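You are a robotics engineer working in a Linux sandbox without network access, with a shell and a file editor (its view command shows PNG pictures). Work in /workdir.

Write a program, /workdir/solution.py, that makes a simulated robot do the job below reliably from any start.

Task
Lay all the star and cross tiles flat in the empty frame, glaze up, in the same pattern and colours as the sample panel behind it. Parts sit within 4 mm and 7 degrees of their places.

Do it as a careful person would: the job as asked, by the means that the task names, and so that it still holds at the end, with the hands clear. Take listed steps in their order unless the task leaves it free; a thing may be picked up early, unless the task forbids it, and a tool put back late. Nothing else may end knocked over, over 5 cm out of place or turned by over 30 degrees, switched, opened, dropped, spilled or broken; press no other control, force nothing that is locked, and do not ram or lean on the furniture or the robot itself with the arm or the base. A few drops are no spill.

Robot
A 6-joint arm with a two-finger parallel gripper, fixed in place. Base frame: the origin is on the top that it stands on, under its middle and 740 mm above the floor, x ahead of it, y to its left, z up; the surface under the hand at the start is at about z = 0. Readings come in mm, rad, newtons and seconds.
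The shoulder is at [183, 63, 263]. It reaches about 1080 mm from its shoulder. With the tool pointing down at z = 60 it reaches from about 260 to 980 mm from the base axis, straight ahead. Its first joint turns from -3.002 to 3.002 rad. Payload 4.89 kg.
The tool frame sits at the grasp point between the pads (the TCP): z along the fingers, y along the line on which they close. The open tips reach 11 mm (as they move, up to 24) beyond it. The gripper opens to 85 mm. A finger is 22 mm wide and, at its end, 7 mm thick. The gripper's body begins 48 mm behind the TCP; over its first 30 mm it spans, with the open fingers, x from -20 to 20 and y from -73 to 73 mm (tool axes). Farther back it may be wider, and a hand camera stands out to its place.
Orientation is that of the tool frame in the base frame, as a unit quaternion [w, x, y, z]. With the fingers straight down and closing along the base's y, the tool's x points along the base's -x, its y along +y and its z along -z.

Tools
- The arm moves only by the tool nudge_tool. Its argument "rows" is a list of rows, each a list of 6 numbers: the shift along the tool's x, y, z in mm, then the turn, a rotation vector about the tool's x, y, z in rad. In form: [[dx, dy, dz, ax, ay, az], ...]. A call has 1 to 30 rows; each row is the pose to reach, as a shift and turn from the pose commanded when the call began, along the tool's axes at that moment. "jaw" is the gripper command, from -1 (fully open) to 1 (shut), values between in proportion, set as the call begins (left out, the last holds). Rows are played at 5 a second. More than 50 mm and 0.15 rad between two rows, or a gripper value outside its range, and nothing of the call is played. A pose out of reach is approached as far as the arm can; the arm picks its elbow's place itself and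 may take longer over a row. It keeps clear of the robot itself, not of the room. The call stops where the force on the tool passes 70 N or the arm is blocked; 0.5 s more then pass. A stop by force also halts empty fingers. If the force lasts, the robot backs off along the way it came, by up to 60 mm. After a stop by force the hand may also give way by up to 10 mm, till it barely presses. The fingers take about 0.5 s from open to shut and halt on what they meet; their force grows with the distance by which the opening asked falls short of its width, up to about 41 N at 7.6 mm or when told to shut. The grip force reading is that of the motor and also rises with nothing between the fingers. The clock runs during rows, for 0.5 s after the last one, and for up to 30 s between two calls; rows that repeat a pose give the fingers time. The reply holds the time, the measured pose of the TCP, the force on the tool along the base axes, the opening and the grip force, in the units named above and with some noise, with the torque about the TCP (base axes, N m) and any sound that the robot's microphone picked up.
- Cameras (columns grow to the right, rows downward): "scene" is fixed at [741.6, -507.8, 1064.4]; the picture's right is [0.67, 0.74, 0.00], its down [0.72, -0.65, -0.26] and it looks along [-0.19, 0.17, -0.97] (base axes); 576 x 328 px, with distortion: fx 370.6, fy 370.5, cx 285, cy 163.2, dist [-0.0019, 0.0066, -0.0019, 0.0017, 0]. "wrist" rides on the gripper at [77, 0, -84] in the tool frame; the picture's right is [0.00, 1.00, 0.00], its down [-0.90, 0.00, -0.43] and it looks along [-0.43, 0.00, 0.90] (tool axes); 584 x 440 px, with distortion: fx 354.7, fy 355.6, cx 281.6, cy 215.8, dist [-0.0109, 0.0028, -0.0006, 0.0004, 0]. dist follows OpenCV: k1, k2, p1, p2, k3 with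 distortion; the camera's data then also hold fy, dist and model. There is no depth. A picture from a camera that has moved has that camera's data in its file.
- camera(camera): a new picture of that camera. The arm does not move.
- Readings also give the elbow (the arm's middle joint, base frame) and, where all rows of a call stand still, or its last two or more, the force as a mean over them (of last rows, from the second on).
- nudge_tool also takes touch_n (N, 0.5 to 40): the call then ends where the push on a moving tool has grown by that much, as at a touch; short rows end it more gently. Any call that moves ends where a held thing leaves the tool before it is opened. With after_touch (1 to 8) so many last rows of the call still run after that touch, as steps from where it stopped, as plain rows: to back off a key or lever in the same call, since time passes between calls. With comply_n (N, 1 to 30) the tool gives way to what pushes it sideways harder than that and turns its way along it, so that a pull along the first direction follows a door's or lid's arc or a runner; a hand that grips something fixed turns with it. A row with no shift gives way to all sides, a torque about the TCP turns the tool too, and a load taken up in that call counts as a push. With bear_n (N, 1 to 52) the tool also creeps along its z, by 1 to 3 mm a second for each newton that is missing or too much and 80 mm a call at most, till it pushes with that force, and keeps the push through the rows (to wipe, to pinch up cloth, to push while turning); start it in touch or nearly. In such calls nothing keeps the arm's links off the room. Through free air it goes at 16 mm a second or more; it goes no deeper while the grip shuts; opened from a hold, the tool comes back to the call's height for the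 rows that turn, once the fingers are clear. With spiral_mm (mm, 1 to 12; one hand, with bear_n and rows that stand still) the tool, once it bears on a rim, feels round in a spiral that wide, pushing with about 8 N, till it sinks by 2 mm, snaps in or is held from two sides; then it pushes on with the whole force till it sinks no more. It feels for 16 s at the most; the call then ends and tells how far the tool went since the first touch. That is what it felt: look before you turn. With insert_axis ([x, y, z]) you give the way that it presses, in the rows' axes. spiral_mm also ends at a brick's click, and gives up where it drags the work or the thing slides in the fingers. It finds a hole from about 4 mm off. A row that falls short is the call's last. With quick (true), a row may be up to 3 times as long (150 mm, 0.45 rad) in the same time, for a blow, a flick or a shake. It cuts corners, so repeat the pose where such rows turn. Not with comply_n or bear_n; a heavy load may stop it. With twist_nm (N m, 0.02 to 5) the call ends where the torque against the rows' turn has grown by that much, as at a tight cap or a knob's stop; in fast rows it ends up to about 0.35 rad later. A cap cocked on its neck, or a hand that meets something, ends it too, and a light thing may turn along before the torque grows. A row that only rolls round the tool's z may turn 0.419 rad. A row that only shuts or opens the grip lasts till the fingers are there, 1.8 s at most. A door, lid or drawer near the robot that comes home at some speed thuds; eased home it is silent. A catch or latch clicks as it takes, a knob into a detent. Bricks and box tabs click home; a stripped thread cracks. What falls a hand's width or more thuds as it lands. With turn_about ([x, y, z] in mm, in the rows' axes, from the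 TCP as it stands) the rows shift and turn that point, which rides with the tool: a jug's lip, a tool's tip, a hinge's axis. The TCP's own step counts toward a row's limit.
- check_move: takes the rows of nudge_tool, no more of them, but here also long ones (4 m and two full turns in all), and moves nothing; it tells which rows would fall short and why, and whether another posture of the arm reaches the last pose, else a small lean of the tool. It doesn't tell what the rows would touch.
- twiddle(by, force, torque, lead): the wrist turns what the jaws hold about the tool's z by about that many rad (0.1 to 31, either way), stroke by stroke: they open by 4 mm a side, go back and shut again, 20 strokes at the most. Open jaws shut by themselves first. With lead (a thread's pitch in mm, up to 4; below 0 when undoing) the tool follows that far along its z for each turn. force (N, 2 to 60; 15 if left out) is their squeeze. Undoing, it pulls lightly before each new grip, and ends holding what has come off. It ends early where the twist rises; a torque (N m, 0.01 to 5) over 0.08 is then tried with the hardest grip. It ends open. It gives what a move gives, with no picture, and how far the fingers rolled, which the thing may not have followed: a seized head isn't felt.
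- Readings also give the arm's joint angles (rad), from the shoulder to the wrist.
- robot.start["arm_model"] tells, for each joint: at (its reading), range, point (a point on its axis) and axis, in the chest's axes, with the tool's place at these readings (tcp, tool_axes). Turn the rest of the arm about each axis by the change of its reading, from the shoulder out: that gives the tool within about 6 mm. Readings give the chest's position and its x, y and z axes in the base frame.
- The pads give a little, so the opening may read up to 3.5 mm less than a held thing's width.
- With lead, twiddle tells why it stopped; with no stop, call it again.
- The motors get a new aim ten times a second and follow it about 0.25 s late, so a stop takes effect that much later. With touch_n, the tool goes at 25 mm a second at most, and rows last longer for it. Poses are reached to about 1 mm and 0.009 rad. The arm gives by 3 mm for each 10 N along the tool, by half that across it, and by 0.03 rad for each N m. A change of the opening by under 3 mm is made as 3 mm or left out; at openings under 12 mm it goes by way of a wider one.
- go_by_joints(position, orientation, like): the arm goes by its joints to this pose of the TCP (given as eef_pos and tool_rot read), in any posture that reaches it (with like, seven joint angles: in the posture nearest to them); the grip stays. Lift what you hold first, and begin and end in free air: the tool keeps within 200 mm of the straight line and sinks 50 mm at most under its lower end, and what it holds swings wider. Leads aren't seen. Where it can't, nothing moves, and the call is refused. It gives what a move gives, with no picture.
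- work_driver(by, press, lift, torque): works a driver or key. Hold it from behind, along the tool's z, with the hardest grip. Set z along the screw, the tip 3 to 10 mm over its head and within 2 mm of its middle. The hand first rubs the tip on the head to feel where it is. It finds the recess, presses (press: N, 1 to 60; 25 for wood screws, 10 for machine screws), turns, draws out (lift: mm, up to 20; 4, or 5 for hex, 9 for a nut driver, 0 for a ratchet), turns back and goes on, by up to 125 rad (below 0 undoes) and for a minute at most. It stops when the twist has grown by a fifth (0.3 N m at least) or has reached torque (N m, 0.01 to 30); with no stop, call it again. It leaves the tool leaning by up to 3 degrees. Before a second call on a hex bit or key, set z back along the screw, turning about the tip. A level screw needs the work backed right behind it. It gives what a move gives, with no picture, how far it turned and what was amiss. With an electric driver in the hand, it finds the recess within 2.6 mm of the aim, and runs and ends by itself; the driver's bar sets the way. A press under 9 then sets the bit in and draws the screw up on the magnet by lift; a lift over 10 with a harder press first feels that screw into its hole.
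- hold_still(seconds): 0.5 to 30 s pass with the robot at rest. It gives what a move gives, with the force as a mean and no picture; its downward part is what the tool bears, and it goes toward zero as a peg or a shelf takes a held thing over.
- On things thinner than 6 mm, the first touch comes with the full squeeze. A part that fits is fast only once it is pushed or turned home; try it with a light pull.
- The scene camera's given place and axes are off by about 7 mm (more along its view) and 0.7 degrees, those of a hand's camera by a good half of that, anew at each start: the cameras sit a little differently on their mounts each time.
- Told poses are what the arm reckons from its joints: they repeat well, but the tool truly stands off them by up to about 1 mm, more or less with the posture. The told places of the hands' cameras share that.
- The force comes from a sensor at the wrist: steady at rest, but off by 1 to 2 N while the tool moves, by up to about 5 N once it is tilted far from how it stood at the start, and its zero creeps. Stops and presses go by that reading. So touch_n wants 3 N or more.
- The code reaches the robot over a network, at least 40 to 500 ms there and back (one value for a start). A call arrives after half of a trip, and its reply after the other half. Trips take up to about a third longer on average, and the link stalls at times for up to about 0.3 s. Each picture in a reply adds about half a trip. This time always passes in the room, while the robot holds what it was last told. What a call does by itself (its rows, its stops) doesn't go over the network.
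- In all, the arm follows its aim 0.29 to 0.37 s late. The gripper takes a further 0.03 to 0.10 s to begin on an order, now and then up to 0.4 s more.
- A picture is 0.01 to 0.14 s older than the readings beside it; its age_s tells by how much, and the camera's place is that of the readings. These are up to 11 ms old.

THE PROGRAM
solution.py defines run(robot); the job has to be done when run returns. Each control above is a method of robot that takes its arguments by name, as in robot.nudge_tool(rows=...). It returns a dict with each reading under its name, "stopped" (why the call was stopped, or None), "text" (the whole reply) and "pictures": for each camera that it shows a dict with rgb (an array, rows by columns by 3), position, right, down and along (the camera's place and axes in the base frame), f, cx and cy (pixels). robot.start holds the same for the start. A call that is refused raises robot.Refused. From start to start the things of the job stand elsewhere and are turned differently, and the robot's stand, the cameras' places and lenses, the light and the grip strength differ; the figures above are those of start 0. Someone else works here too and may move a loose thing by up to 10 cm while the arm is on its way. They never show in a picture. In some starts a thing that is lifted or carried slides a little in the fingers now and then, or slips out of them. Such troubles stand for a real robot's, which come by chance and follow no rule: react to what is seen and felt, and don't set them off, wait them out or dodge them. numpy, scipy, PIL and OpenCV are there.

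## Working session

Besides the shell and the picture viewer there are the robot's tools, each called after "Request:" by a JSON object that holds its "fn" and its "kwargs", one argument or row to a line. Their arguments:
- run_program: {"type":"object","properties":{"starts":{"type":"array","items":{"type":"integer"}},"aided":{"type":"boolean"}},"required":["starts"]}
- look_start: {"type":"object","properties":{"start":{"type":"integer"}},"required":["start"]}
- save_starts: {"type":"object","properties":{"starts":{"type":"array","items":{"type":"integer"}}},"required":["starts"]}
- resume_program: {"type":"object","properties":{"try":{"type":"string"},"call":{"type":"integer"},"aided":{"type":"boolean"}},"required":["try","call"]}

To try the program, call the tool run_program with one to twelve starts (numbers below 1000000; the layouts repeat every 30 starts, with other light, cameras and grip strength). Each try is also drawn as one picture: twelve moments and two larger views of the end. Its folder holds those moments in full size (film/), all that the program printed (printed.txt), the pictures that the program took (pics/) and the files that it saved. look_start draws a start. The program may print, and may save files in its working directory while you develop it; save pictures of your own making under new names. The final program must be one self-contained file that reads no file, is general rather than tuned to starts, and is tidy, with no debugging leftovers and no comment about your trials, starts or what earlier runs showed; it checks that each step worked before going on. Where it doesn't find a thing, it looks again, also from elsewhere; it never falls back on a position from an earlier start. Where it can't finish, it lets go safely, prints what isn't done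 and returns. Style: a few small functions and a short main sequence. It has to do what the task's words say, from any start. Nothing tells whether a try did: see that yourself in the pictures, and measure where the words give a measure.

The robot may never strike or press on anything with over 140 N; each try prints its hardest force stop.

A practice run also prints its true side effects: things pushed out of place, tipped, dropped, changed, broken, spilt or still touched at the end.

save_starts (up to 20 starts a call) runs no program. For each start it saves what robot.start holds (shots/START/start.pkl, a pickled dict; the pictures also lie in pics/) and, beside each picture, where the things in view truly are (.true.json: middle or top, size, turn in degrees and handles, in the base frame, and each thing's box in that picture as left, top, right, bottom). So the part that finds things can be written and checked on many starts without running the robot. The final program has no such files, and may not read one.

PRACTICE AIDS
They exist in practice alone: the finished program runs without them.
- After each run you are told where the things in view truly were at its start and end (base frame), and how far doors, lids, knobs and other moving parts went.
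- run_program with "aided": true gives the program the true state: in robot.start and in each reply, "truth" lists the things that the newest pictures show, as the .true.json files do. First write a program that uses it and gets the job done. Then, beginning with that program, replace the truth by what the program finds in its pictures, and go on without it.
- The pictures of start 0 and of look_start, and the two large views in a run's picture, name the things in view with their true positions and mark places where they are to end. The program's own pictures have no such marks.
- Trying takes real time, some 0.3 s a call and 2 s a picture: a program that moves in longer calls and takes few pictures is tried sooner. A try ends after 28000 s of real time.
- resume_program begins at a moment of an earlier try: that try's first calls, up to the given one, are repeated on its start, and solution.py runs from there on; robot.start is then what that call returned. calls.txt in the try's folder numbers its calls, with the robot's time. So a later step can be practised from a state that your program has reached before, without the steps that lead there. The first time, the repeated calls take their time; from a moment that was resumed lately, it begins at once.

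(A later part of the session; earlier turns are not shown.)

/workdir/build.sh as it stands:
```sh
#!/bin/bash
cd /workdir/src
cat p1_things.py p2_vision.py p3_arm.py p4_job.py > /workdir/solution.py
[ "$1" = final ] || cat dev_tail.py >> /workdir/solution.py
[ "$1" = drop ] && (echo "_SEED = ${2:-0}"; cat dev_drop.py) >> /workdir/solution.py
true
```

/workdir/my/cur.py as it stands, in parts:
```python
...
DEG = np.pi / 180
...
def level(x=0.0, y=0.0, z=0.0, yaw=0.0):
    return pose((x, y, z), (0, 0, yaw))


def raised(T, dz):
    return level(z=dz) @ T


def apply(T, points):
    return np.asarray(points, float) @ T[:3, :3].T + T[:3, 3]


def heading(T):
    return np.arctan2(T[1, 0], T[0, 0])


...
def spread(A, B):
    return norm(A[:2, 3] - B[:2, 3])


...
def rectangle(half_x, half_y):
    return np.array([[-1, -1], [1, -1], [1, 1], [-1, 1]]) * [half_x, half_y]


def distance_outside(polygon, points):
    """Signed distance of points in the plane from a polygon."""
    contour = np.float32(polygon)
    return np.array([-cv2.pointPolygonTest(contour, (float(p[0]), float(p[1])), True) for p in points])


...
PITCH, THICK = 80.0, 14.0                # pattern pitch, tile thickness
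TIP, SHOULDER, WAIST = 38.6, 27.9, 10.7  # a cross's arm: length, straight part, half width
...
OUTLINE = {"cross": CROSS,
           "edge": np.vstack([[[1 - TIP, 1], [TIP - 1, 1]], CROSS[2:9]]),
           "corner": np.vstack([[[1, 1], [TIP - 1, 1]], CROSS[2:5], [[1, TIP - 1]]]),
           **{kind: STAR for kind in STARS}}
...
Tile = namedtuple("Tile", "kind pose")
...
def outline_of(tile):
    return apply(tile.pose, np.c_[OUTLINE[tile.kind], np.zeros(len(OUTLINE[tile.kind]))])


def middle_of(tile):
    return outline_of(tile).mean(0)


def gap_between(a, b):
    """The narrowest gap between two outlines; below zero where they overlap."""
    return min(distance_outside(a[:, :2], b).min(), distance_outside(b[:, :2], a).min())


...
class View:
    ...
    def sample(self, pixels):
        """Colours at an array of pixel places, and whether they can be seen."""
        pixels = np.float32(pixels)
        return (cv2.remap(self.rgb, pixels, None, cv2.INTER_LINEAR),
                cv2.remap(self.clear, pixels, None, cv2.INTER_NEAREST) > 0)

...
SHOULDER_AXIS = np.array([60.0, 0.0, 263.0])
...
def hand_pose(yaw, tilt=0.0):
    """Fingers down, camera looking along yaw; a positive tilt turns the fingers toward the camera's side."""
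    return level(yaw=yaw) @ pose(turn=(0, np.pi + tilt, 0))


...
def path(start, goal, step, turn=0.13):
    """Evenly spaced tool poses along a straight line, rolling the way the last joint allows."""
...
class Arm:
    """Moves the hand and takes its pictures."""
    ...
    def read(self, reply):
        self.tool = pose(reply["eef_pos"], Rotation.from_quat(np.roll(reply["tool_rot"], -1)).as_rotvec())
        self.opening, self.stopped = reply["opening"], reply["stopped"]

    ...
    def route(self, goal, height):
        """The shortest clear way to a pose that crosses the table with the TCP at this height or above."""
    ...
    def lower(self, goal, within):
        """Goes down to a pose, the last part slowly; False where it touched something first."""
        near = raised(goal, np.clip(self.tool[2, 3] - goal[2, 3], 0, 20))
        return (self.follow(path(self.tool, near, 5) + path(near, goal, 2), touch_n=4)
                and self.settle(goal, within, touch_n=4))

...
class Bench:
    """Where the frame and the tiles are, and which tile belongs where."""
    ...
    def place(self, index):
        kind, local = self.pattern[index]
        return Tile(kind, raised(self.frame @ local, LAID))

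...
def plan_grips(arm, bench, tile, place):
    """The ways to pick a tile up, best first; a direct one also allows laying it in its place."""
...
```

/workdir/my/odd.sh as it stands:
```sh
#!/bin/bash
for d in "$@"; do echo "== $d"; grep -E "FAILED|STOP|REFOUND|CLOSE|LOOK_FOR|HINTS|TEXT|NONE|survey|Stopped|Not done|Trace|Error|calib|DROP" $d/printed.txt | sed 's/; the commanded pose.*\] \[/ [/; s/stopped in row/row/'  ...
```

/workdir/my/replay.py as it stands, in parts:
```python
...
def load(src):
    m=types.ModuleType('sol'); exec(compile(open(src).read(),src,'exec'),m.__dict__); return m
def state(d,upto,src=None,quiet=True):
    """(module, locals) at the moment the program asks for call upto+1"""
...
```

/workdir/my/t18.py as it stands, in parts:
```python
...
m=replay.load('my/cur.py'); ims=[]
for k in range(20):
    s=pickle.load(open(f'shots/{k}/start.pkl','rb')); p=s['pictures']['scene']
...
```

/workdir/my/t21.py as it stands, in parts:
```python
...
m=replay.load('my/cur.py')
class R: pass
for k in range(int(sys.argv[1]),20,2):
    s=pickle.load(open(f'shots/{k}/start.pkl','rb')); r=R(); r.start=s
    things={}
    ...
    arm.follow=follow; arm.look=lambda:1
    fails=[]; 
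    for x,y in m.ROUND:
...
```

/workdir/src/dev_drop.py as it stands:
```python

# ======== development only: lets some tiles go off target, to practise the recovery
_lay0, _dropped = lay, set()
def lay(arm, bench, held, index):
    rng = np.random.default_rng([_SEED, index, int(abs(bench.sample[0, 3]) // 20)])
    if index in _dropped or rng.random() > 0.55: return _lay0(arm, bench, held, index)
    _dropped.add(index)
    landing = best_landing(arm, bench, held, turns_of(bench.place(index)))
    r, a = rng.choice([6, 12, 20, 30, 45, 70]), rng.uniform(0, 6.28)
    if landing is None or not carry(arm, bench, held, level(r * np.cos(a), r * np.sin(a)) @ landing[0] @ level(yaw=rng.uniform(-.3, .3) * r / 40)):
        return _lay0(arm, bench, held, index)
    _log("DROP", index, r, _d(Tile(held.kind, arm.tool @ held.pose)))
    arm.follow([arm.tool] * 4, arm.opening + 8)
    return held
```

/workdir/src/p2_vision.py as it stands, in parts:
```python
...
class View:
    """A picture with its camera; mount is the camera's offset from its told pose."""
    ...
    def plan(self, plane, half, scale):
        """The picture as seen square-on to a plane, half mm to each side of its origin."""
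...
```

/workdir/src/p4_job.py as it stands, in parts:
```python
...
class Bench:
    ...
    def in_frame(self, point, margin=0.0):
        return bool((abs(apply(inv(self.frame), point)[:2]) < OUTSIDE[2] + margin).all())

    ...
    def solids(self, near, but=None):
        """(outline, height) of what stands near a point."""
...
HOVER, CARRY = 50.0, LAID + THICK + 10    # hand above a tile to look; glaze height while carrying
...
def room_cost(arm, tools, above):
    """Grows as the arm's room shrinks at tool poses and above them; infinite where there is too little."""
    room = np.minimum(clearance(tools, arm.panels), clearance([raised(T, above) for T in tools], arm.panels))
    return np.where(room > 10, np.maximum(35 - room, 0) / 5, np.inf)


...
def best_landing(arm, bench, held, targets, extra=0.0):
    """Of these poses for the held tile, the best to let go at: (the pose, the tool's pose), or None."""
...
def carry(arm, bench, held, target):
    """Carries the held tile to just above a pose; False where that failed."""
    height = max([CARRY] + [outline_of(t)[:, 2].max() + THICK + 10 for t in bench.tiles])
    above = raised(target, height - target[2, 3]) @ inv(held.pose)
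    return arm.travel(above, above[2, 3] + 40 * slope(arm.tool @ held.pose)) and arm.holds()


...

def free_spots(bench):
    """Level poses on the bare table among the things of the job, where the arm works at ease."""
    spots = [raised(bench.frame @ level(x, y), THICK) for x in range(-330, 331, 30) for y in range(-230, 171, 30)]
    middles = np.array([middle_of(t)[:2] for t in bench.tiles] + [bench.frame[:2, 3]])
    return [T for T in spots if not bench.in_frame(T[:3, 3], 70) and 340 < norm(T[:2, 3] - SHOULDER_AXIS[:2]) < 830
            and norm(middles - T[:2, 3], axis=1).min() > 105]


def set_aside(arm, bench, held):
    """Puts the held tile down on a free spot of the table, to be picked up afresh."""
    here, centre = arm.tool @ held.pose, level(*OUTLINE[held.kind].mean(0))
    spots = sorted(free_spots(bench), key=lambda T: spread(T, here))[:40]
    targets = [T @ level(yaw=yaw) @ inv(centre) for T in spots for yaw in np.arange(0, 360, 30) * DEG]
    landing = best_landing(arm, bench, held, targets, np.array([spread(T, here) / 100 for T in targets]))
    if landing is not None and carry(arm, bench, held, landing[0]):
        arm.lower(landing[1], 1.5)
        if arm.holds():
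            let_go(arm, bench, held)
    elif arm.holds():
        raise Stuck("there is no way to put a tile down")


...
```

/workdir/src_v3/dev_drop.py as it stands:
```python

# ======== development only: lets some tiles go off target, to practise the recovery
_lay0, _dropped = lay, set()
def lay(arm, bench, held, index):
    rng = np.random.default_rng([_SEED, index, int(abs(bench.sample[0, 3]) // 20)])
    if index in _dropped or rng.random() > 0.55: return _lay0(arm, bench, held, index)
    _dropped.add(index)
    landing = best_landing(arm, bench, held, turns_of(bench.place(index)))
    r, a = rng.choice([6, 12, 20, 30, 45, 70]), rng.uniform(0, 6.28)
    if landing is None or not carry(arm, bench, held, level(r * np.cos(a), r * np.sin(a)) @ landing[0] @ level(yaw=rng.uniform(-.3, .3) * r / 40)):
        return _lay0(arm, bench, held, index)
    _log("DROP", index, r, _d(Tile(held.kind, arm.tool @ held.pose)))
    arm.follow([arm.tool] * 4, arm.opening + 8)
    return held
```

View /workdir/my/o.png

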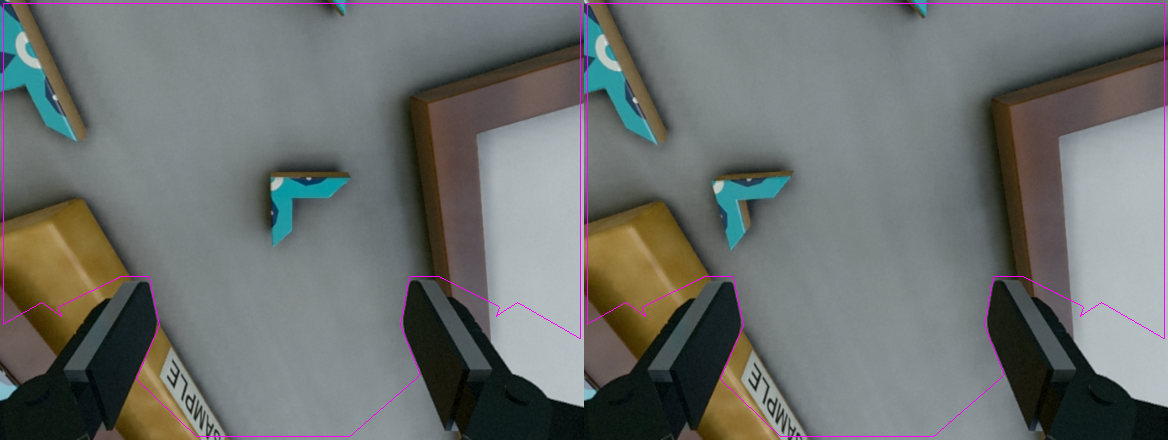

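```bash
cd /workdir && ls runs/014_start7 runs/014_start7/film | head -40; ls my | tr '\n' ' '; python3 - <<'EOF'
p='/workdir/src/p4_job.py'; s=open(p).read()
old=s[s.index('def free_spots(bench):'):s.index('    targets = [T @ level(yaw=yaw) @ inv(centre)')]
new='''def free_spots(arm, bench):
    """Level poses on the bare table among the things of the job, where an upright hand has ample room."""
    spots = [raised(bench.frame @ level(x, y), THICK) for x in range(-330, 331, 30) for y in range(-230, 171, 30)]
    middles = np.array([middle_of(t)[:2] for t in bench.tiles] + [bench.frame[:2, 3]])
    hands = [raised(hand_pose(yaw), 15) for yaw in np.arange(0, 360, 45) * DEG]
    return [T for T in spots if not bench.in_frame(T[:3, 3], 70) and 320 < norm(T[:2, 3] - SHOULDER_AXIS[:2]) < 830
            and norm(middles - T[:2, 3], axis=1).min() > 105
            and np.median(room_cost(arm, [T @ hand for hand in hands], HOVER)) == 0]


def set_aside(arm, bench, held):
    """Puts the held tile down on a free spot of the table, to be picked up afresh."""
    here, centre = arm.tool @ held.pose, level(*OUTLINE[held.kind].mean(0))
    spots = sorted(free_spots(arm, bench), key=lambda T: abs(spread(T, here) - 80))[:40]
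'''
s=s.replace(old,new)
s=s.replace("np.array([spread(T, here) / 100 for T in targets]))","np.array([abs(spread(T, here) - 80) / 100 for T in targets]))")
open(p,'w').write(s)
EOF
```

```text
runs/014_start7:
calls.txt
film
film.png
pics
printed.txt
rec.pkl
solution.py

runs/014_start7/film:
00_0s.png
01_27s.png
02_67s.png
03_89s.png
04_130s.png
05_166s.png
06_233s.png
07_290s.png
08_400s.png
09_493s.png
10_647s.png
11_691s.png
ba.py ba2.py ba3.py cur.py exp_body.py explib.py lay.py m1.png m2.png m3.png o.png o0.txt o157.png o160.png o4.txt odd.sh pics.py replay.py s9.pkl scenes0.png scenes12.png scenes18.png scenes6.png solution_v2dev.py t1.py t10.py t11.py t12.py t13.py t14.py t15.py t16.py t17.py t18.py t19.py t2.py t20.py t21.py t22.py t23.py t24.py t25.py t26.py t27.py t28.py t29.py t3.py t4.py t5.py t6.py t7.py t8.py t9.py u.py x.npy 
```

```bash
cd /workdir && ./build.sh final && cp solution.py my/cur.py && python3 - <<'EOF'
s=open('/workdir/my/t21.py').read()
s=s[:s.index("    fails=[]")].replace("range(int(sys.argv[1]),20,2)","range(20)")
s+='''    b.tiles+= [m.Tile('cross',fr@m.level(x,-130,14)) for x in (230,340)]+[m.Tile('white',fr@m.level(-220,50,14))]
    t0=time.time(); sp=m.free_spots(arm,b); print(k,len(sp),round(time.time()-t0,2),[tuple(np.round(m.apply(m.inv(fr),T[:3,3])[:2]).astype(int).tolist()) for T in sp[::max(1,len(sp)//6)]])
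'''
open('/workdir/my/t30.py','w').write(s)
EOF
python3 my/t30.py
```

```text
0 31 0.05 [(-270, -230), (-90, -200), (-30, -230), (0, -170), (60, -200), (120, -230), (180, -230)]
1 20 0.04 [(0, -230), (30, -230), (60, -230), (90, -230), (120, -230), (150, -230), (270, -230)]
2 2 0.06 [(270, -230), (300, -230)]
3 17 0.03 [(-330, 100), (-150, -230), (-150, -170), (-120, -200), (-90, -230), (-90, -170), (-60, -200), (-30, -230), (-30, -170)]
4 42 0.08 [(-270, -230), (-180, -230), (-120, -170), (-30, -230), (30, -200), (90, -170)]
5 37 0.06 [(-180, -200), (-120, -200), (-60, -200), (0, -200), (60, -200), (120, -200), (300, -230)]
6 38 0.06 [(-180, -230), (-120, -230), (-60, -230), (0, -230), (60, -230), (120, -230), (270, -230)]
7 45 0.09 [(-270, -230), (-210, -200), (-150, -170), (-60, -230), (0, -200), (60, -170), (150, -230)]
8 21 0.04 [(-30, -230), (0, -170), (30, -170), (60, -170), (90, -170), (120, -170), (180, -230)]
9 36 0.06 [(-330, 160), (-120, -170), (-60, -170), (0, -170), (60, -170), (120, -170)]
10 32 0.05 [(-120, -230), (-90, -170), (-30, -200), (30, -230), (60, -170), (120, -200), (270, -230)]
11 17 0.03 [(30, -230), (30, -170), (60, -200), (90, -230), (90, -170), (120, -200), (150, -230), (180, -230), (300, -230)]
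12 49 0.08 [(-330, -230), (-270, -230), (-210, -170), (-120, -200), (-30, -230), (30, -170), (120, -170)]
13 38 0.07 [(-180, -230), (-120, -230), (-60, -230), (0, -230), (60, -230), (120, -230), (270, -230)]
14 36 0.06 [(-330, 160), (-120, -170), (-60, -170), (0, -170), (60, -170), (120, -170)]
15 28 0.06 [(-330, -230), (-240, -80), (-60, -170), (0, -230), (30, -200), (60, -170), (120, -230)]
16 29 0.05 [(-90, -230), (-60, -200), (-30, -170), (30, -230), (60, -200), (90, -170), (150, -230), (300, -230)]
17 33 0.06 [(-270, -230), (-120, -200), (-60, -200), (0, -230), (30, -170), (90, -200), (150, -230)]
18 35 0.06 [(-150, -230), (-120, -170), (-60, -200), (0, -230), (30, -170), (90, -200), (150, -230)]
19 0 0.06 []
```

```bash
cd /workdir && python3 - <<'EOF'
s=open('/workdir/my/t21.py').read()
s=s[:s.index("    fails=[]")].replace("range(int(sys.argv[1]),20,2)","range(20)").replace("class R: pass","class R: pass\nimport cv2\nims=[]")
s+='''    v=m.View(r.start['pictures']['scene']); pl,seen=v.plan(fr,500,4); pl[~seen]=0
    im=np.uint8(np.clip(pl[::-1,:,::-1]*110,0,255)).copy(); c=len(im)//2
    cv2.rectangle(im,(c-370//4,c-210//4),(c+370//4,c+270//4),(0,0,255),1); cv2.putText(im,str(k),(5,15),0,.5,(0,255,255),1); ims.append(im)
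cv2.imwrite('my/o.png',np.vstack([np.hstack(ims[i:i+5]) for i in range(0,20,5)]))
'''
open('/workdir/my/t31.py','w').write(s)
EOF
python3 my/t31.py
```

```text
(no output)
```

View /workdir/my/o.png

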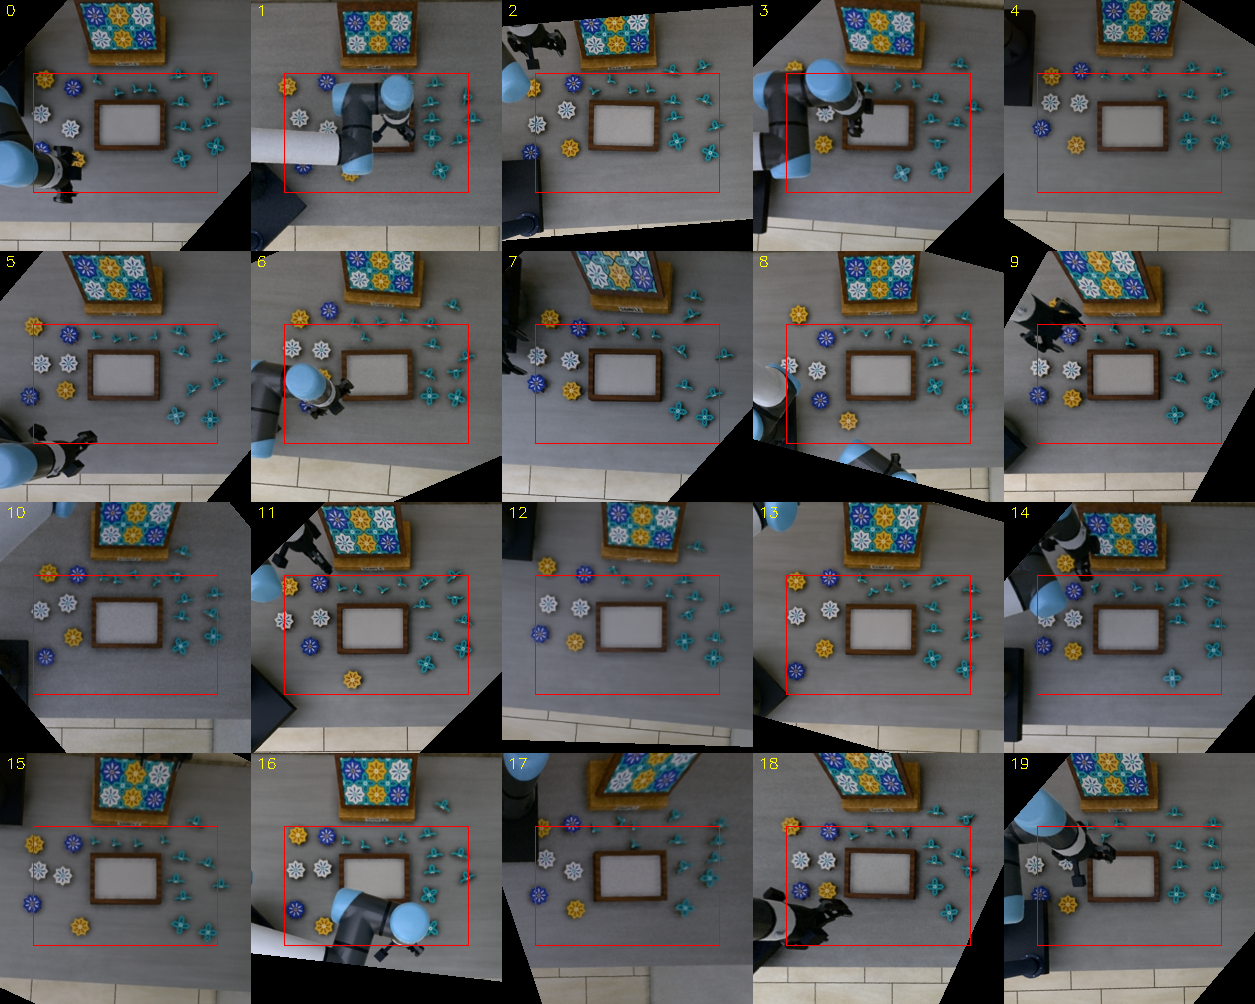

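```bash
cd /workdir && python3 - <<'EOF'
p='/workdir/src/p4_job.py'; s=open(p).read()
old=s[s.index('def free_spots(arm, bench):'):s.index('    if landing is not None and carry(arm, bench, held, landing[0]):\n        arm.lower(landing[1], 1.5)')]
new='''def spot_cost(arm, bench, spot, here):
    """Grows as a spot of the table leaves less room for a tile and an upright hand, or is no short way off."""
    point = spot[:3, 3]
    gap = min([distance_outside(outline, [point])[0] for outline, _ in bench.solids(point)] + [70])
    if gap < TIP + 7:
        return np.inf
    hands = [raised(spot, 15) @ hand_pose(yaw) for yaw in np.arange(0, 360, 45) * DEG]
    return (70 - gap) / 3 + 2 * np.median(room_cost(arm, hands, HOVER)) + abs(spread(spot, here) - 80) / 100


def set_aside(arm, bench, held):
    """Puts the held tile down on a free spot of the table round the frame, to be picked up afresh."""
    here, centre = arm.tool @ held.pose, level(*OUTLINE[held.kind].mean(0))
    spots = [bench.frame @ level(x, y, THICK) for x in range(-330, 331, 30) for y in range(-230, 171, 30)]
    spots = sorted(((spot_cost(arm, bench, T, here), T) for T in spots), key=lambda spot: spot[0])[:40]
    costs, targets = zip(*((cost, T @ level(yaw=yaw) @ inv(centre))
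                           for cost, T in spots for yaw in np.arange(0, 360, 30) * DEG))
    landing = best_landing(arm, bench, held, targets, np.array(costs))
'''
s=s.replace(old,new)
open(p,'w').write(s)
s=open('/workdir/my/t21.py').read()
s=s[:s.index("    fails=[]")].replace("range(int(sys.argv[1]),20,2)","range(20)")
s+='''    b.tiles+= [m.Tile('cross',fr@m.level(x,-130,14)) for x in (230,340)]+[m.Tile('white',fr@m.level(-220,50,14))]
    t0=time.time(); sp=sorted((m.spot_cost(arm,b,fr@m.level(x,y,14),fr),x,y) for x in range(-330,331,30) for y in range(-230,171,30)); print(k,sum(c<99 for c,_,_ in sp),round(time.time()-t0,2),[(round(float(c),1),x,y) for c,x,y in sp[:5]])
'''
open('/workdir/my/t30.py','w').write(s)
EOF
./build.sh final && cp solution.py my/cur.py && python3 my/t30.py
```

```text
0 53 0.24 [(0.9, 0, -170), (0.9, -30, -170), (0.9, 30, -170), (1.0, -60, -170), (1.0, 60, -170)]
1 40 0.22 [(0.9, 0, -170), (0.9, 30, -170), (1.0, 60, -170), (1.1, 90, -170), (1.2, 0, -200)]
2 18 0.27 [(2.7, 270, -230), (3.0, 300, -230), (3.5, 270, -20), (5.8, 330, -230), (6.0, 240, -20)]
3 42 0.28 [(0.9, -30, -170), (1.0, -60, -170), (1.1, 0, -170), (1.1, -90, -170), (1.2, -30, -200)]
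4 66 0.27 [(0.9, 0, -170), (0.9, 30, -170), (0.9, -30, -170), (1.0, 60, -170), (1.0, -60, -170)]
5 54 0.27 [(0.9, 0, -170), (0.9, -30, -170), (0.9, 30, -170), (1.0, -60, -170), (1.0, 60, -170)]
6 64 0.28 [(0.9, 0, -170), (0.9, -30, -170), (0.9, 30, -170), (1.0, 60, -170), (1.0, -60, -170)]
7 74 0.28 [(0.9, 0, -170), (0.9, -30, -170), (0.9, 30, -170), (1.0, -60, -170), (1.0, 60, -170)]
8 42 0.24 [(0.9, 0, -170), (0.9, 30, -170), (1.0, 60, -170), (1.1, 90, -170), (1.2, 0, -200)]
9 52 0.25 [(0.9, 0, -170), (0.9, -30, -170), (0.9, 30, -170), (1.0, -60, -170), (1.0, 60, -170)]
10 51 0.24 [(0.9, 0, -170), (0.9, -30, -170), (0.9, 30, -170), (1.0, -60, -170), (1.0, 60, -170)]
11 34 0.23 [(0.9, 30, -170), (1.0, 60, -170), (1.1, 90, -170), (1.2, 30, -200), (1.3, 120, -170)]
12 68 0.27 [(0.9, 0, -170), (0.9, 30, -170), (0.9, -30, -170), (1.0, -60, -170), (1.0, 60, -170)]
13 57 0.25 [(0.9, 0, -170), (0.9, 30, -170), (0.9, -30, -170), (1.0, -60, -170), (1.0, 60, -170)]
14 53 0.25 [(0.9, 0, -170), (0.9, -30, -170), (0.9, 30, -170), (1.0, -60, -170), (1.0, 60, -170)]
15 59 0.24 [(0.9, 0, -170), (0.9, -30, -170), (0.9, 30, -170), (1.0, -60, -170), (1.0, 60, -170)]
16 45 0.22 [(0.9, 0, -170), (0.9, -30, -170), (0.9, 30, -170), (1.0, -60, -170), (1.0, 60, -170)]
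17 64 0.25 [(0.9, 0, -170), (0.9, -30, -170), (0.9, 30, -170), (1.0, -60, -170), (1.0, 60, -170)]
18 56 0.26 [(0.9, 0, -170), (0.9, 30, -170), (0.9, -30, -170), (1.0, 60, -170), (1.0, -60, -170)]
19 16 0.25 [(3.6, 300, -230), (5.8, 330, -230), (6.0, 270, -20), (6.1, 270, -50), (6.4, 300, -50)]
```

```bash
cd /workdir && cat > my/t32.py <<'EOF'
"""share of randomly moved tiles with no grip plan"""
import sys,numpy as np,re
sys.path.insert(0,'my'); import replay
np.set_printoptions(suppress=True,precision=0,linewidth=220)
new=replay.load('my/cur.py'); rng=np.random.default_rng(0)
for d in sys.argv[1:]:
    n=int(re.search(r'\[(\d+) \d+s\] survey',open(d+'/printed.txt').read()).group(1))
    m,L=replay.state(d,n); a0,b0=L['arm'],L['bench']
    arm=new.Arm(a0.robot); arm.panels,arm.hub,arm.mount=a0.panels,a0.hub,a0.mount
    b=new.Bench(b0.frame); b.sample=b0.sample; b.pattern=[new.Tile(*p) for p in b0.pattern]; tiles=[new.Tile(*t) for t in b0.tiles]
    m=new; fr=b.frame; st=m.level(*b.sample[:2,3],0,m.heading(b.sample))
    stand=m.apply(st,np.c_[m.rectangle(152,93.5)+[0,21.5],np.zeros(4)]); plate=np.c_[m.rectangle(138.5,180)+[13.5,-65],np.zeros(4)]
    bad=[];tot=0
    while tot<120:
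        i=rng.integers(len(tiles)); r,a=rng.uniform(40,100),rng.uniform(0,6.28)
        t=m.Tile(tiles[i].kind,m.level(r*np.cos(a),r*np.sin(a))@tiles[i].pose); b.tiles=tiles[:i]+tiles[i+1:]+[t]
        o=m.outline_of(t)
        if any(m.gap_between(s,o)<8 for s in [s for s,_ in b.solids(m.middle_of(t),t)]+[stand,plate]): continue
        tot+=1
        b.tiles=[t]
        pl=b.place([p.kind for p in b.pattern].index(t.kind)); arm.tool=m.level(*fr[:2,3],85)@m.hand_pose(np.arctan2(fr[1,3],fr[0,3]))
        ps=m.plan_grips(arm,b,t,pl); ok=any(arm.route(m.raised(p.tool,50),70) is not None for p in ps[:4])
        if not ok: bad.append(f"{t.kind}{m.middle_of(t)[:2]}f{m.apply(m.inv(fr),m.middle_of(t))[:2]}n{len(ps)}")
    print(d,len(bad),tot,' '.join(bad),flush=True)
EOF
(nice python3 my/t32.py runs/014_* runs/010_start{6,12,17} runs/011_* > /tmp/t32.txt 2>&1 &) ; ./build.sh
```

```text
(no output)
```

Request:
{"fn": "run_program", "kwargs": {
  "starts": [37,8,10,11]
}}

```text
start 37: the program ran to its end; ended at 553 s after 346 calls; force stops 0; side effects: none; picture: runs/015_start37/film.png
truly, at the start (base frame, mm): tile frame middle [525.0, -248.0, 13.0], turned 3.0 degrees; corner tile middle [422.0, -75.0, 7.0], turned 0.0 degrees; corner tile middle [487.0, -57.0, 7.0], turned 114.0 degrees; corner tile middle [564.0, -78.0, 7.0], turned -25.0 degrees; corner tile middle [637.0, -74.0, 7.0], turned -2.0 degrees; edge tile middle [756.0, -265.0, 7.0], turned -6.0 degrees; edge tile middle [738.0, -130.0, 7.0], turned -34.0 degrees; edge tile middle [762.0, 12.0, 7.0], turned 26.0 degrees; edge tile middle [868.0, -291.0, 7.0], turned 21.0 degrees; edge tile middle [903.0, -136.0, 7.0], turned 12.0 degrees; edge tile middle [772.0,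 87.0, 7.0], turned -8.0 degrees; white star tile middle [176.0, -192.0, 7.0], turned 4.0 degrees; yellow star tile middle [317.0, -320.0, 7.0], turned -18.0 degrees; blue star tile middle [332.0, -73.0, 7.0], turned -7.0 degrees; blue star tile middle [178.0, -300.0, 7.0], turned -12.0 degrees; yellow star tile middle [216.0, -43.0, 7.0], turned 28.0 degrees
truly, at the end (base frame, mm): tile frame middle [525.0, -248.0, 13.0], turned 3.0 degrees; corner tile middle [623.0, -182.0, 23.0], turned -177.0 degrees; corner tile middle [629.0, -303.0, 23.0], turned 92.0 degrees; corner tile middle [428.0, -314.0, 23.0], turned 3.0 degrees; corner tile middle [421.0, -192.0, 23.0], turned -87.0 degrees; edge tile middle [483.0, -189.0, 23.0], turned -177.0 degrees; edge tile middle [426.0, -252.0, 23.0], turned -87.0 degrees; edge tile middle [488.0, -310.0, 23.0], turned 3.0 degrees; edge tile middle [562.0, -185.0, 23.0], turned -177.0 degrees; edge tile middle [568.0, -306.0, 23.0], turned 3.0 degrees; edge tile middle [626.0, -242.0, 23.0], turned 93.0 degrees; white star tile middle [449.0, -291.0, 23.0], turned 48.0 degrees; yellow star tile middle [525.0, -207.0, 23.0], turned 3.0 degrees; blue star tile middle [608.0, -283.0, 23.0], turned 2.0 degrees; blue star tile middle [444.0, -210.0, 23.0], turned 3.0 degrees; yellow star tile middle [527.0, -287.0, 23.0], turned 48.0 degrees
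 0.   0.  -0.  -0.4] 21.2
[208 347s]   -> 6 ok 6:0.9/0.1
[214 356s] pick yellow@[ 317.6 -319.4   14. ] y26.9 s0.0 cost 0.0 w 77.2 got 77.2 tilt 0 direct True
[216 359s]   held [ 0.   0.4 -0.  -0.   0.   0.1] 77.2
[223 368s]   -> 16 ok 16:2.2/0.3
[229 377s] pick white@[ 306.3 -199.9   14. ] y36.8 s0.0 cost 0.0 w 77.2 got 77.2 tilt 0 direct True
[231 380s]   held [-0.4  0.  -0.  -0.   0.   0.1] 77.2
[238 389s]   -> 17 ok 16:2.3/0.3 17:2.2/0.5
[244 398s] pick blue@[333.5 -71.8  14. ] y38.3 s0.0 cost 16.0 w 77.2 got 77.2 tilt 10 direct False
[247 407s]   set aside blue@[ 313.8 -187.4   15.7] y32.8 s0.5
[247 407s]   -> 14 OPEN 16:2.3/0.3 17:2.2/0.5
[254 416s] pick blue@[ 313.8 -187.4   15.7] y32.8 s0.5 cost 0.0 w 77.2 got 77.2 tilt 0 direct True
[256 419s]   held [ 0.2  1.  -0.  -0.   0.  -0. ] 77.2
[261 426s] STOP stopped in row 1: the force on the tool changed by as much as was asked; the commanded pose now lies on the ro [609.1, -282.9, 45.1] [-0.3, -0.6, 2.6] 77.2
[265 430s]   -> 14 ok 14:1.2/0.3 16:2.3/0.3
[274 442s] pick blue@[ 179.  -299.4   14. ] y33.4 s0.0 cost 18.1 w 77.2 got 77.2 tilt 18 direct False
[277 450s]   set aside blue@[ 259.  -309.5   15. ] y32.4 s0.3
[277 450s]   -> 15 OPEN 16:2.3/0.3
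[283 459s] pick blue@[ 259.  -309.5   15. ] y32.4 s0.3 cost 0.0 w 77.2 got 77.2 tilt 0 direct True
[285 461s]   held [-0.6 -0.3 -0.  -0.   0.  -0. ] 77.2
[291 469s]   -> 15 ok 15:2.0/0.3 16:2.3/0.3
[298 479s] pick white@[ 176.7 -191.4   14. ] y4.1 s0.0 cost 21.6 w 77.2 got 77.2 tilt 26 direct False
[301 487s]   set aside white@[ 283.9 -219.7   15.1] y33.1 s0.1
[301 487s]   -> 12 OPEN 16:2.3/0.3
[307 496s] pick white@[ 283.9 -219.7   15.1] y33.1 s0.1 cost 0.0 w 77.2 got 77.2 tilt 0 direct True
[309 498s]   held [-1.1 -0.4 -0.  -0.   0.   0.1] 77.2
[316 507s]   -> 12 ok 12:1.9/0.2 16:2.3/0.3
[322 518s] pick yellow@[217.6 -42.5  14. ] y27.6 s0.0 cost 19.0 w 77.2 got 77.2 tilt 38 direct False
[325 527s]   set aside yellow@[ 313.1 -187.3   14.7] y32.9 s0.1
[325 527s]   -> 13 OPEN 16:2.3/0.3
[331 536s] pick yellow@[ 313.1 -187.3   14.7] y32.9 s0.1 cost 0.0 w 77.2 got 77.2 tilt 0 direct True
[333 539s]   held [ 0.2 -0.1 -0.  -0.  -0.   0.2] 77.2
[342 549s]   -> 13 ok 13:0.5/0.3 16:2.3/0.3
[346 553s] inspect 18 0:1.3/0.3 1:0.8/0.4 2:1.0/0.1 3:0.5/0.1 4:1.0/0.5 5:0.4/0.6 6:1.4/0.1 7:0.8/0.2 8:0.5/0.0 9:0.9/0.7 10:1.2/0.3 11:0.4/0.5 12:2.3/0.1 13:0.5/0.3 14:1.4/0.3 15:1.4/0.3 16:1.9/0.4 17:1.8/0.4
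All tiles lie in the frame as in the sample.
[346 553s] real 443 cpu 29

start 8: the program ran to its end; ended at 606 s after 371 calls; force stops 0; side effects: none; picture: runs/015_start8/film.png
truly, at the start (base frame, mm): tile frame middle [478.0, 210.0, 13.0], turned -1.0 degrees; corner tile middle [345.0, 407.0, 7.0], turned 26.0 degrees; corner tile middle [424.0, 395.0, 7.0], turned 47.0 degrees; corner tile middle [523.0, 377.0, 7.0], turned -64.0 degrees; corner tile middle [593.0, 357.0, 7.0], turned -6.0 degrees; edge tile middle [698.0, 264.0, 7.0], turned 10.0 degrees; edge tile middle [680.0, 341.0, 7.0], turned 1.0 degrees; edge tile middle [668.0, 437.0, 7.0], turned 40.0 degrees; edge tile middle [840.0, 233.0, 7.0], turned 2.0 degrees; edge tile middle [805.0, 311.0, 7.0], turned -17.0 degrees; edge tile middle [824.0, 445.0, 7.0], turned -23.0 degrees; white star tile middle [110.0, 259.0, 7.0], turned 2.0 degrees; yellow star tile middle [344.0, 32.0, 7.0], turned 1.0 degrees; blue star tile middle [263.0, 366.0, 7.0], turned 0.0 degrees; blue star tile middle [234.0, 118.0, 7.0], turned 29.0 degrees; yellow star tile middle [155.0, 465.0, 7.0], turned 3.0 degrees
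truly, at the end (base frame, mm): tile frame middle [478.0, 210.0, 13.0], turned -1.0 degrees; corner tile middle [580.0, 268.0, 23.0], turned 179.0 degrees; corner tile middle [577.0, 147.0, 23.0], turned 89.0 degrees; corner tile middle [379.0, 272.0, 23.0], turned -92.0 degrees; corner tile middle [377.0, 152.0, 23.0], turned -2.0 degrees; edge tile middle [379.0, 213.0, 23.0], turned -92.0 degrees; edge tile middle [437.0, 151.0, 23.0], turned -1.0 degrees; edge tile middle [517.0, 149.0, 23.0], turned -2.0 degrees; edge tile middle [440.0, 271.0, 23.0], turned 178.0 degrees; edge tile middle [520.0, 269.0, 23.0], turned 179.0 degrees; white star tile middle [398.0, 172.0, 23.0], turned -47.0 degrees; yellow star tile middle [480.0, 250.0, 23.0], turned 44.0 degrees; blue star tile middle [400.0, 253.0, 23.0], turned -2.0 degrees; blue star tile middle [557.0, 168.0, 23.0], turned 44.0 degrees; yellow star tile middle [479.0, 170.0, 23.0], turned -46.0 degrees; white star tile middle [560.0, 250.0, 23.0], turned -1.0 degrees
 ok 7:0.1/0.0
[244 412s] CLOSE edge@[775.1 279.5  23.3] y-29.5 s35.2 -> None
[244 412s] pick edge@[775.1 279.5  23.3] y-29.5 s35.2 FAILED
[248 415s] LOOK_FOR [781.5 290.4  14.4] {'edge': 1} -> {} ['edge@[775.7 280.3  38. ] y-29.0 s58.6']
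[248 415s]   -> 6 OPEN 
[255 428s] pick yellow@[344.   31.2  14. ] y1.1 s0.0 cost 3.5 w 77.2 got 77.2 tilt 0 direct True
[257 431s]   held [-0.2  0.2  0.  -0.   0.  -0. ] 77.2
[263 439s]   -> 16 ok 16:0.7/0.2
[269 449s] pick white@[223.4 237.4  14. ] y26.1 s0.0 cost 3.8 w 77.2 got 77.2 tilt 0 direct True
[271 452s]   held [ 1.2  0.   0.  -0.  -0.   0.2] 77.2
[277 460s]   -> 17 ok 1:2.1/0.1 17:2.5/0.7
[283 472s] pick blue@[233.7 117.8  14. ] y29.3 s0.0 cost 17.5 w 77.2 got 77.2 tilt 20 direct False
[286 481s]   set aside blue@[269.  223.8  14.9] y58.3 s0.3
[286 481s]   -> 14 OPEN 1:2.1/0.1 17:2.5/0.7
[292 490s] pick blue@[269.  223.8  14.9] y58.3 s0.3 cost 0.0 w 77.2 got 77.2 tilt 0 direct True
[294 493s]   held [-0.3  0.2  0.  -0.  -0.   0.2] 77.2
[301 502s]   -> 14 ok 14:0.1/0.1 17:2.5/0.7
[307 513s] pick blue@[262.6 366.   14. ] y0.5 s0.0 cost 0.0 w 77.2 got 77.2 tilt 0 direct True
[309 515s]   held [-0.8 -0.3  0.   0.   0.   0.1] 77.2
[315 524s]   -> 15 ok 15:0.6/0.0 17:2.5/0.7
[322 534s] pick white@[110.1 258.8  14. ] y2.1 s0.0 cost 16.4 w 77.2 got 77.2 tilt 10 direct False
[325 543s]   set aside white@[150.3 318.3  15.1] y-1.7 s0.4
[325 543s]   -> 12 OPEN 17:2.5/0.7
[332 553s] pick white@[150.3 318.3  15.1] y-1.7 s0.4 cost 0.0 w 77.2 got 77.2 tilt 0 direct True
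[334 556s]   held [-0.  -0.2  0.   0.   0.   0.1] 77.2
[341 565s]   -> 12 ok 12:0.4/0.2 17:2.5/0.7
[347 575s] pick yellow@[154.6 465.2  14. ] y2.7 s0.0 cost 0.0 w 77.2 got 77.2 tilt 0 direct True
[349 579s]   held [ 0.5 -0.9 -0.   0.  -0.   3.9] 76.8
[357 589s]   -> 13 ok 13:0.8/0.4
[361 594s] CLOSE edge@[775.7 280.3  38. ] y-29.0 s58.6 -> edge@[779.9 287.9  56.4] y-29.0 s85.9
[361 594s] pick edge@[775.7 280.3  38. ] y-29.0 s58.6 FAILED
[361 594s]   -> 6 OPEN 
[363 596s] CLOSE edge@[779.9 287.9  56.4] y-29.0 s85.9 -> None
[363 596s] pick edge@[779.9 287.9  56.4] y-29.0 s85.9 FAILED
[367 599s] LOOK_FOR [780.6 288.8  41. ] {'edge': 1} -> {} ['edge@[775.4 279.3  23.4] y-29.1 s35.5']
[367 599s]   -> 6 OPEN 
[371 605s] inspect 17 0:0.5/0.0 1:0.8/0.2 2:0.8/0.5 3:0.8/0.3 4:0.2/0.3 5:0.7/0.2 7:0.4/0.6 8:0.3/0.9 9:0.1/0.1 10:0.2/0.7 11:0.4/0.2 12:0.3/0.1 13:1.1/0.4 14:0.3/0.2 15:0.6/0.0 16:0.4/0.1 17:1.8/0.7
Not done: tiles not in place: edge
[371 605s] real 472 cpu 34

start 10: the program ran to its end; ended at 583 s after 342 calls; force stops 0; side effects: none; picture: runs/015_start10/film.png
truly, at the start (base frame, mm): tile frame middle [524.0, 210.0, 13.0], turned 0.0 degrees; corner tile middle [435.0, 396.0, 7.0], turned 3.0 degrees; corner tile middle [489.0, 384.0, 7.0], turned 0.0 degrees; corner tile middle [546.0, 395.0, 7.0], turned -163.0 degrees; corner tile middle [629.0, 379.0, 7.0], turned 126.0 degrees; edge tile middle [741.0, 246.0, 7.0], turned -10.0 degrees; edge tile middle [750.0, 313.0, 7.0], turned 10.0 degrees; edge tile middle [720.0, 389.0, 7.0], turned 171.0 degrees; edge tile middle [865.0, 258.0, 7.0], turned -30.0 degrees; edge tile middle [868.0, 338.0, 7.0], turned 5.0 degrees; edge tile middle [747.0, 500.0, 7.0], turned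 -18.0 degrees; white star tile middle [185.0, 256.0, 7.0], turned 8.0 degrees; yellow star tile middle [314.0, 152.0, 7.0], turned -14.0 degrees; blue star tile middle [329.0, 398.0, 7.0], turned 5.0 degrees; blue star tile middle [205.0, 73.0, 7.0], turned 13.0 degrees; yellow star tile middle [215.0, 402.0, 7.0], turned -8.0 degrees
truly, at the end (base frame, mm): tile frame middle [524.0, 210.0, 13.0], turned 0.0 degrees; corner tile middle [424.0, 148.0, 23.0], turned 1.0 degrees; corner tile middle [626.0, 151.0, 23.0], turned 91.0 degrees; corner tile middle [623.0, 271.0, 23.0], turned 179.0 degrees; corner tile middle [423.0, 271.0, 23.0], turned -89.0 degrees; edge tile middle [423.0, 209.0, 23.0], turned -90.0 degrees; edge tile middle [485.0, 149.0, 23.0], turned 0.0 degrees; edge tile middle [565.0, 150.0, 23.0], turned 0.0 degrees; edge tile middle [483.0, 271.0, 23.0], turned -180.0 degrees; edge tile middle [563.0, 271.0, 23.0], turned 180.0 degrees; edge tile middle [623.0, 211.0, 23.0], turned 90.0 degrees; white star tile middle [445.0, 170.0, 23.0], turned -45.0 degrees; yellow star tile middle [523.0, 251.0, 23.0], turned 1.0 degrees; blue star tile middle [603.0, 171.0, 23.0], turned -44.0 degrees; blue star tile middle [444.0, 248.0, 23.0], turned 45.0 degrees; yellow star tile middle [524.0, 170.0, 23.0], turned -45.0 degrees
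k 8:0.8/0.1
[165 290s] pick cross@[866.9 160.   14. ] y85.4 s0.0 cost 0.0 w 52.3 got 51.6 tilt 0 direct True
[167 293s]   held [-0.4  0.5  0.   0.   0.  -0.1] 51.6
[173 302s]   -> 11 ok 11:1.4/0.0
[181 320s] pick edge@[742.1 481.4  14. ] y-17.7 s0.0 cost 4.0 w 37.6 got 37.6 tilt 0 direct True
[184 330s]   held [-0.5  0.5  0.  -0.   0.   0.5] 37.6
[194 342s]   -> 6 OPEN 6:5.2/2.2
[200 354s] pick edge@[639.1 212.6  30. ] y88.0 s0.0 cost 2.0 w 21.4 got 21.1 tilt 0 direct True
[202 355s]   held [ 0.5 -0.2  0.  -0.   0.   1.1] 21.1
[209 366s]   -> 6 ok 6:0.7/0.8
[216 378s] pick edge@[870.6 318.2  14. ] y4.6 s0.0 cost 0.0 w 21.4 got 21.1 tilt 0 direct True
[219 385s]   held [-0.8  0.2  0.   0.  -0.   0.1] 21.1
[227 397s]   -> 7 ok 7:0.2/0.3
[233 407s] pick yellow@[314.1 152.2  14. ] y30.9 s0.0 cost 1.3 w 77.2 got 77.2 tilt 0 direct True
[235 410s]   held [-0.6 -0.9  0.  -0.   0.   0.1] 77.2
[242 420s]   -> 16 ok 16:0.4/1.1
[248 430s] pick white@[291.6 285.   14. ] y7.6 s0.0 cost 0.0 w 77.2 got 77.2 tilt 0 direct True
[250 433s]   held [ 0.1 -1.   0.  -0.   0.   0. ] 77.2
[256 442s]   -> 17 ok 17:1.1/0.5
[262 453s] pick blue@[329.9 398.4  14. ] y4.5 s0.0 cost 0.0 w 77.2 got 77.2 tilt 0 direct True
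[264 456s]   held [ 0.2 -0.8  0.  -0.  -0.   0. ] 77.2
[270 464s]   -> 14 ok 14:0.8/0.5
[276 475s] pick white@[185.3 255.7  14. ] y8.1 s0.0 cost 16.0 w 77.2 got 77.2 tilt 10 direct False
[279 484s]   set aside white@[253.2 279.8  14.5] y0.3 s0.3
[279 484s]   -> 12 OPEN 
[285 493s] pick white@[253.2 279.8  14.5] y0.3 s0.3 cost 0.0 w 77.2 got 77.2 tilt 0 direct True
[287 496s]   held [ 0.1 -0.9  0.  -0.   0.   0.1] 77.2
[297 509s]   -> 12 ok 12:0.9/0.1
[304 523s] pick blue@[206.4  73.   14. ] y13.2 s0.0 cost 19.0 w 77.2 got 77.2 tilt 38 direct False
[307 532s]   set aside blue@[313.3 188.7  15.2] y29.9 s0.3
[307 532s]   -> 15 OPEN 
[313 542s] pick blue@[313.3 188.7  15.2] y29.9 s0.3 cost 0.0 w 77.2 got 77.2 tilt 0 direct True
[315 544s]   held [ 0.2 -0.1  0.   0.  -0.   0.1] 77.2
[321 553s]   -> 15 ok 15:1.3/0.0
[327 563s] pick yellow@[215.6 401.6  14. ] y37.2 s0.0 cost 0.0 w 77.2 got 77.2 tilt 0 direct True
[329 566s]   held [ 0.3 -0.   0.   0.  -0.  -0. ] 77.2
[338 578s]   -> 13 ok 13:0.3/0.2
[342 583s] inspect 18 0:0.9/0.0 1:1.2/0.2 2:1.1/1.1 3:0.5/0.4 4:0.8/0.0 5:1.0/0.4 6:0.9/0.6 7:0.3/0.2 8:1.0/0.3 9:0.8/0.1 10:0.8/0.2 11:0.9/0.8 12:0.9/0.1 13:0.2/0.1 14:0.9/0.5 15:1.2/0.1 16:0.5/0.9 17:1.2/0.4
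All tiles lie in the frame as in the sample.
[342 583s] real 453 cpu 26

start 11: the program ran to its end; ended at 562 s after 349 calls; force stops 0; side effects: none; picture: runs/015_start11/film.png
truly, at the start (base frame, mm): tile frame middle [566.0, -184.0, 13.0], turned -45.0 degrees; corner tile middle [602.0, 26.0, 7.0], turned -27.0 degrees; corner tile middle [642.0, -30.0, 7.0], turned -66.0 degrees; corner tile middle [713.0, -96.0, 7.0], turned -10.0 degrees; corner tile middle [785.0, -136.0, 7.0], turned -54.0 degrees; edge tile middle [722.0, -377.0, 7.0], turned -56.0 degrees; edge tile middle [777.0, -250.0, 7.0], turned -46.0 degrees; edge tile middle [846.0, -193.0, 7.0], turned -12.0 degrees; edge tile middle [850.0, -413.0, 7.0], turned -60.0 degrees; edge tile middle [873.0, -336.0, 7.0], turned 131.0 degrees; edge tile middle [943.0, -252.0, 7.0], turned -9.0 degrees; white star tile middle [342.0, 90.0, 7.0], turned -52.0 degrees; yellow star tile middle [365.0, -268.0, 7.0], turned -28.0 degrees; blue star tile middle [546.0, 96.0, 7.0], turned -26.0 degrees; blue star tile middle [341.0, -55.0, 7.0], turned -49.0 degrees; yellow star tile middle [452.0, 172.0, 7.0], turned -21.0 degrees
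truly, at the end (base frame, mm): tile frame middle [566.0, -184.0, 13.0], turned -45.0 degrees; corner tile middle [679.0, -213.0, 23.0], turned 134.0 degrees; corner tile middle [594.0, -297.0, 23.0], turned 46.0 degrees; corner tile middle [452.0, -156.0, 23.0], turned -46.0 degrees; corner tile middle [539.0, -69.0, 23.0], turned -135.0 degrees; edge tile middle [580.0, -114.0, 23.0], turned 135.0 degrees; edge tile middle [495.0, -113.0, 23.0], turned -135.0 degrees; edge tile middle [496.0, -198.0, 23.0], turned -45.0 degrees; edge tile middle [636.0, -170.0, 23.0], turned 135.0 degrees; edge tile middle [552.0, -254.0, 23.0], turned -46.0 degrees; edge tile middle [635.0, -254.0, 23.0], turned 45.0 degrees; white star tile middle [482.0, -156.0, 23.0], turned -89.0 degrees; yellow star tile middle [594.0, -156.0, 23.0], turned 0.0 degrees; blue star tile middle [538.0, -100.0, 23.0], turned -45.0 degrees; blue star tile middle [594.0, -268.0, 23.0], turned -45.0 degrees; yellow star tile middle [537.0, -213.0, 23.0], turned -45.0 degrees
ot 51.7 tilt 0 direct True
[210 348s]   held [0.3 0.1 0.  0.  0.  0. ] 51.7
[220 362s]   -> 11 ok 11:1.1/0.1
[227 376s] pick edge@[ 941.7 -272.5   14. ] y-8.8 s0.0 cost 20.1 w 37.6 got 37.6 tilt 10 direct False
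[230 384s]   set aside edge@[ 865.8 -321.3   15.3] y-15.1 s0.3
[230 384s]   -> 6 OPEN 
[236 395s] pick edge@[ 865.8 -321.3   15.3] y-15.1 s0.3 cost 2.0 w 21.4 got 21.2 tilt 0 direct True
[238 398s]   held [ 0.3 -0.7 -0.5 -2.6 -0.8  1. ] 21.2
[245 408s]   -> 6 ok 6:2.2/0.2
[251 419s] pick white@[452.1  -3.7  14. ] y-2.2 s0.0 cost 0.0 w 77.2 got 77.2 tilt 0 direct True
[253 421s]   held [-0.4  0.4  0.  -0.  -0.   0.1] 77.2
[259 430s]   -> 17 ok 6:2.1/0.4 17:1.0/0.5
[265 440s] pick yellow@[ 365.3 -269.    14. ] y17.4 s0.0 cost 0.0 w 77.2 got 77.2 tilt 0 direct True
[267 442s]   held [-0.2  0.7  0.  -0.  -0.   0. ] 77.2
[274 452s]   -> 16 ok 6:2.2/0.6 16:0.7/0.1
[280 462s] pick blue@[341.9 -54.   14. ] y-4.1 s0.0 cost 5.0 w 77.2 got 77.2 tilt 0 direct True
[282 465s]   held [-0.3  0.5 -0.   0.  -0.  -5.1] 76.9
[288 474s]   -> 14 ok 14:0.2/0.2
[294 484s] pick blue@[547.1  96.1  14. ] y19.0 s0.0 cost 0.0 w 77.2 got 77.2 tilt 0 direct True
[296 486s]   held [-0.6  0.1  0.  -0.  -0.  -0. ] 77.2
[302 494s]   -> 15 ok 15:0.9/0.0
[308 504s] pick white@[342.6  90.4  14. ] y37.7 s0.0 cost 1.2 w 77.2 got 77.2 tilt 0 direct True
[310 507s]   held [-0.6  0.9 -0.  -0.  -0.   5. ] 76.9
[317 516s] STOP stopped in row 1: the force on the tool changed by as much as was asked; the commanded pose now lies on the ro [482.2, -156.0, 45.3] [-0.7, -0.2, 1.7] 76.9
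[321 521s]   -> 12 ok 11:2.6/1.0! 12:0.8/0.7
[327 532s] pick yellow@[453.1 172.5  14. ] y23.8 s0.0 cost 0.0 w 77.2 got 77.2 tilt 0 direct True
[328 533s] STOP stopped in row 6: the held thing left the tool; the commanded pose is now the measured one [492.0, -11.0, 63.3] [-0.2, 0.1, -0.1] 0.0
[329 535s]   LAY FAILED 13 0.0
[331 536s] LOOK_FOR [492.  -10.8  63.2] {'yellow': 1} -> {} ['yellow@[476.8  57.8  14. ] y24.5 s0.0']
[331 536s]   -> 13 OPEN 11:2.6/1.0!
[337 546s] pick yellow@[476.8  57.8  14. ] y24.5 s0.0 cost 0.0 w 77.2 got 77.2 tilt 0 direct True
[339 549s]   held [-0.2 -0.7  0.   0.  -0.   0.1] 77.2
[345 557s]   -> 13 ok 13:0.6/0.1
[349 562s] inspect 18 0:0.8/1.2 1:0.3/0.3 2:1.8/0.4 3:1.3/0.3 4:1.0/0.0 5:1.1/0.7 6:1.9/0.0 7:1.0/0.3 8:0.9/0.4 9:0.3/0.2 10:1.1/0.2 11:1.4/0.0 12:0.9/0.6 13:0.3/0.1 14:0.6/0.2 15:0.3/0.0 16:0.7/0.1 17:1.1/0.4
All tiles lie in the frame as in the sample.
[349 562s] real 448 cpu 27
```

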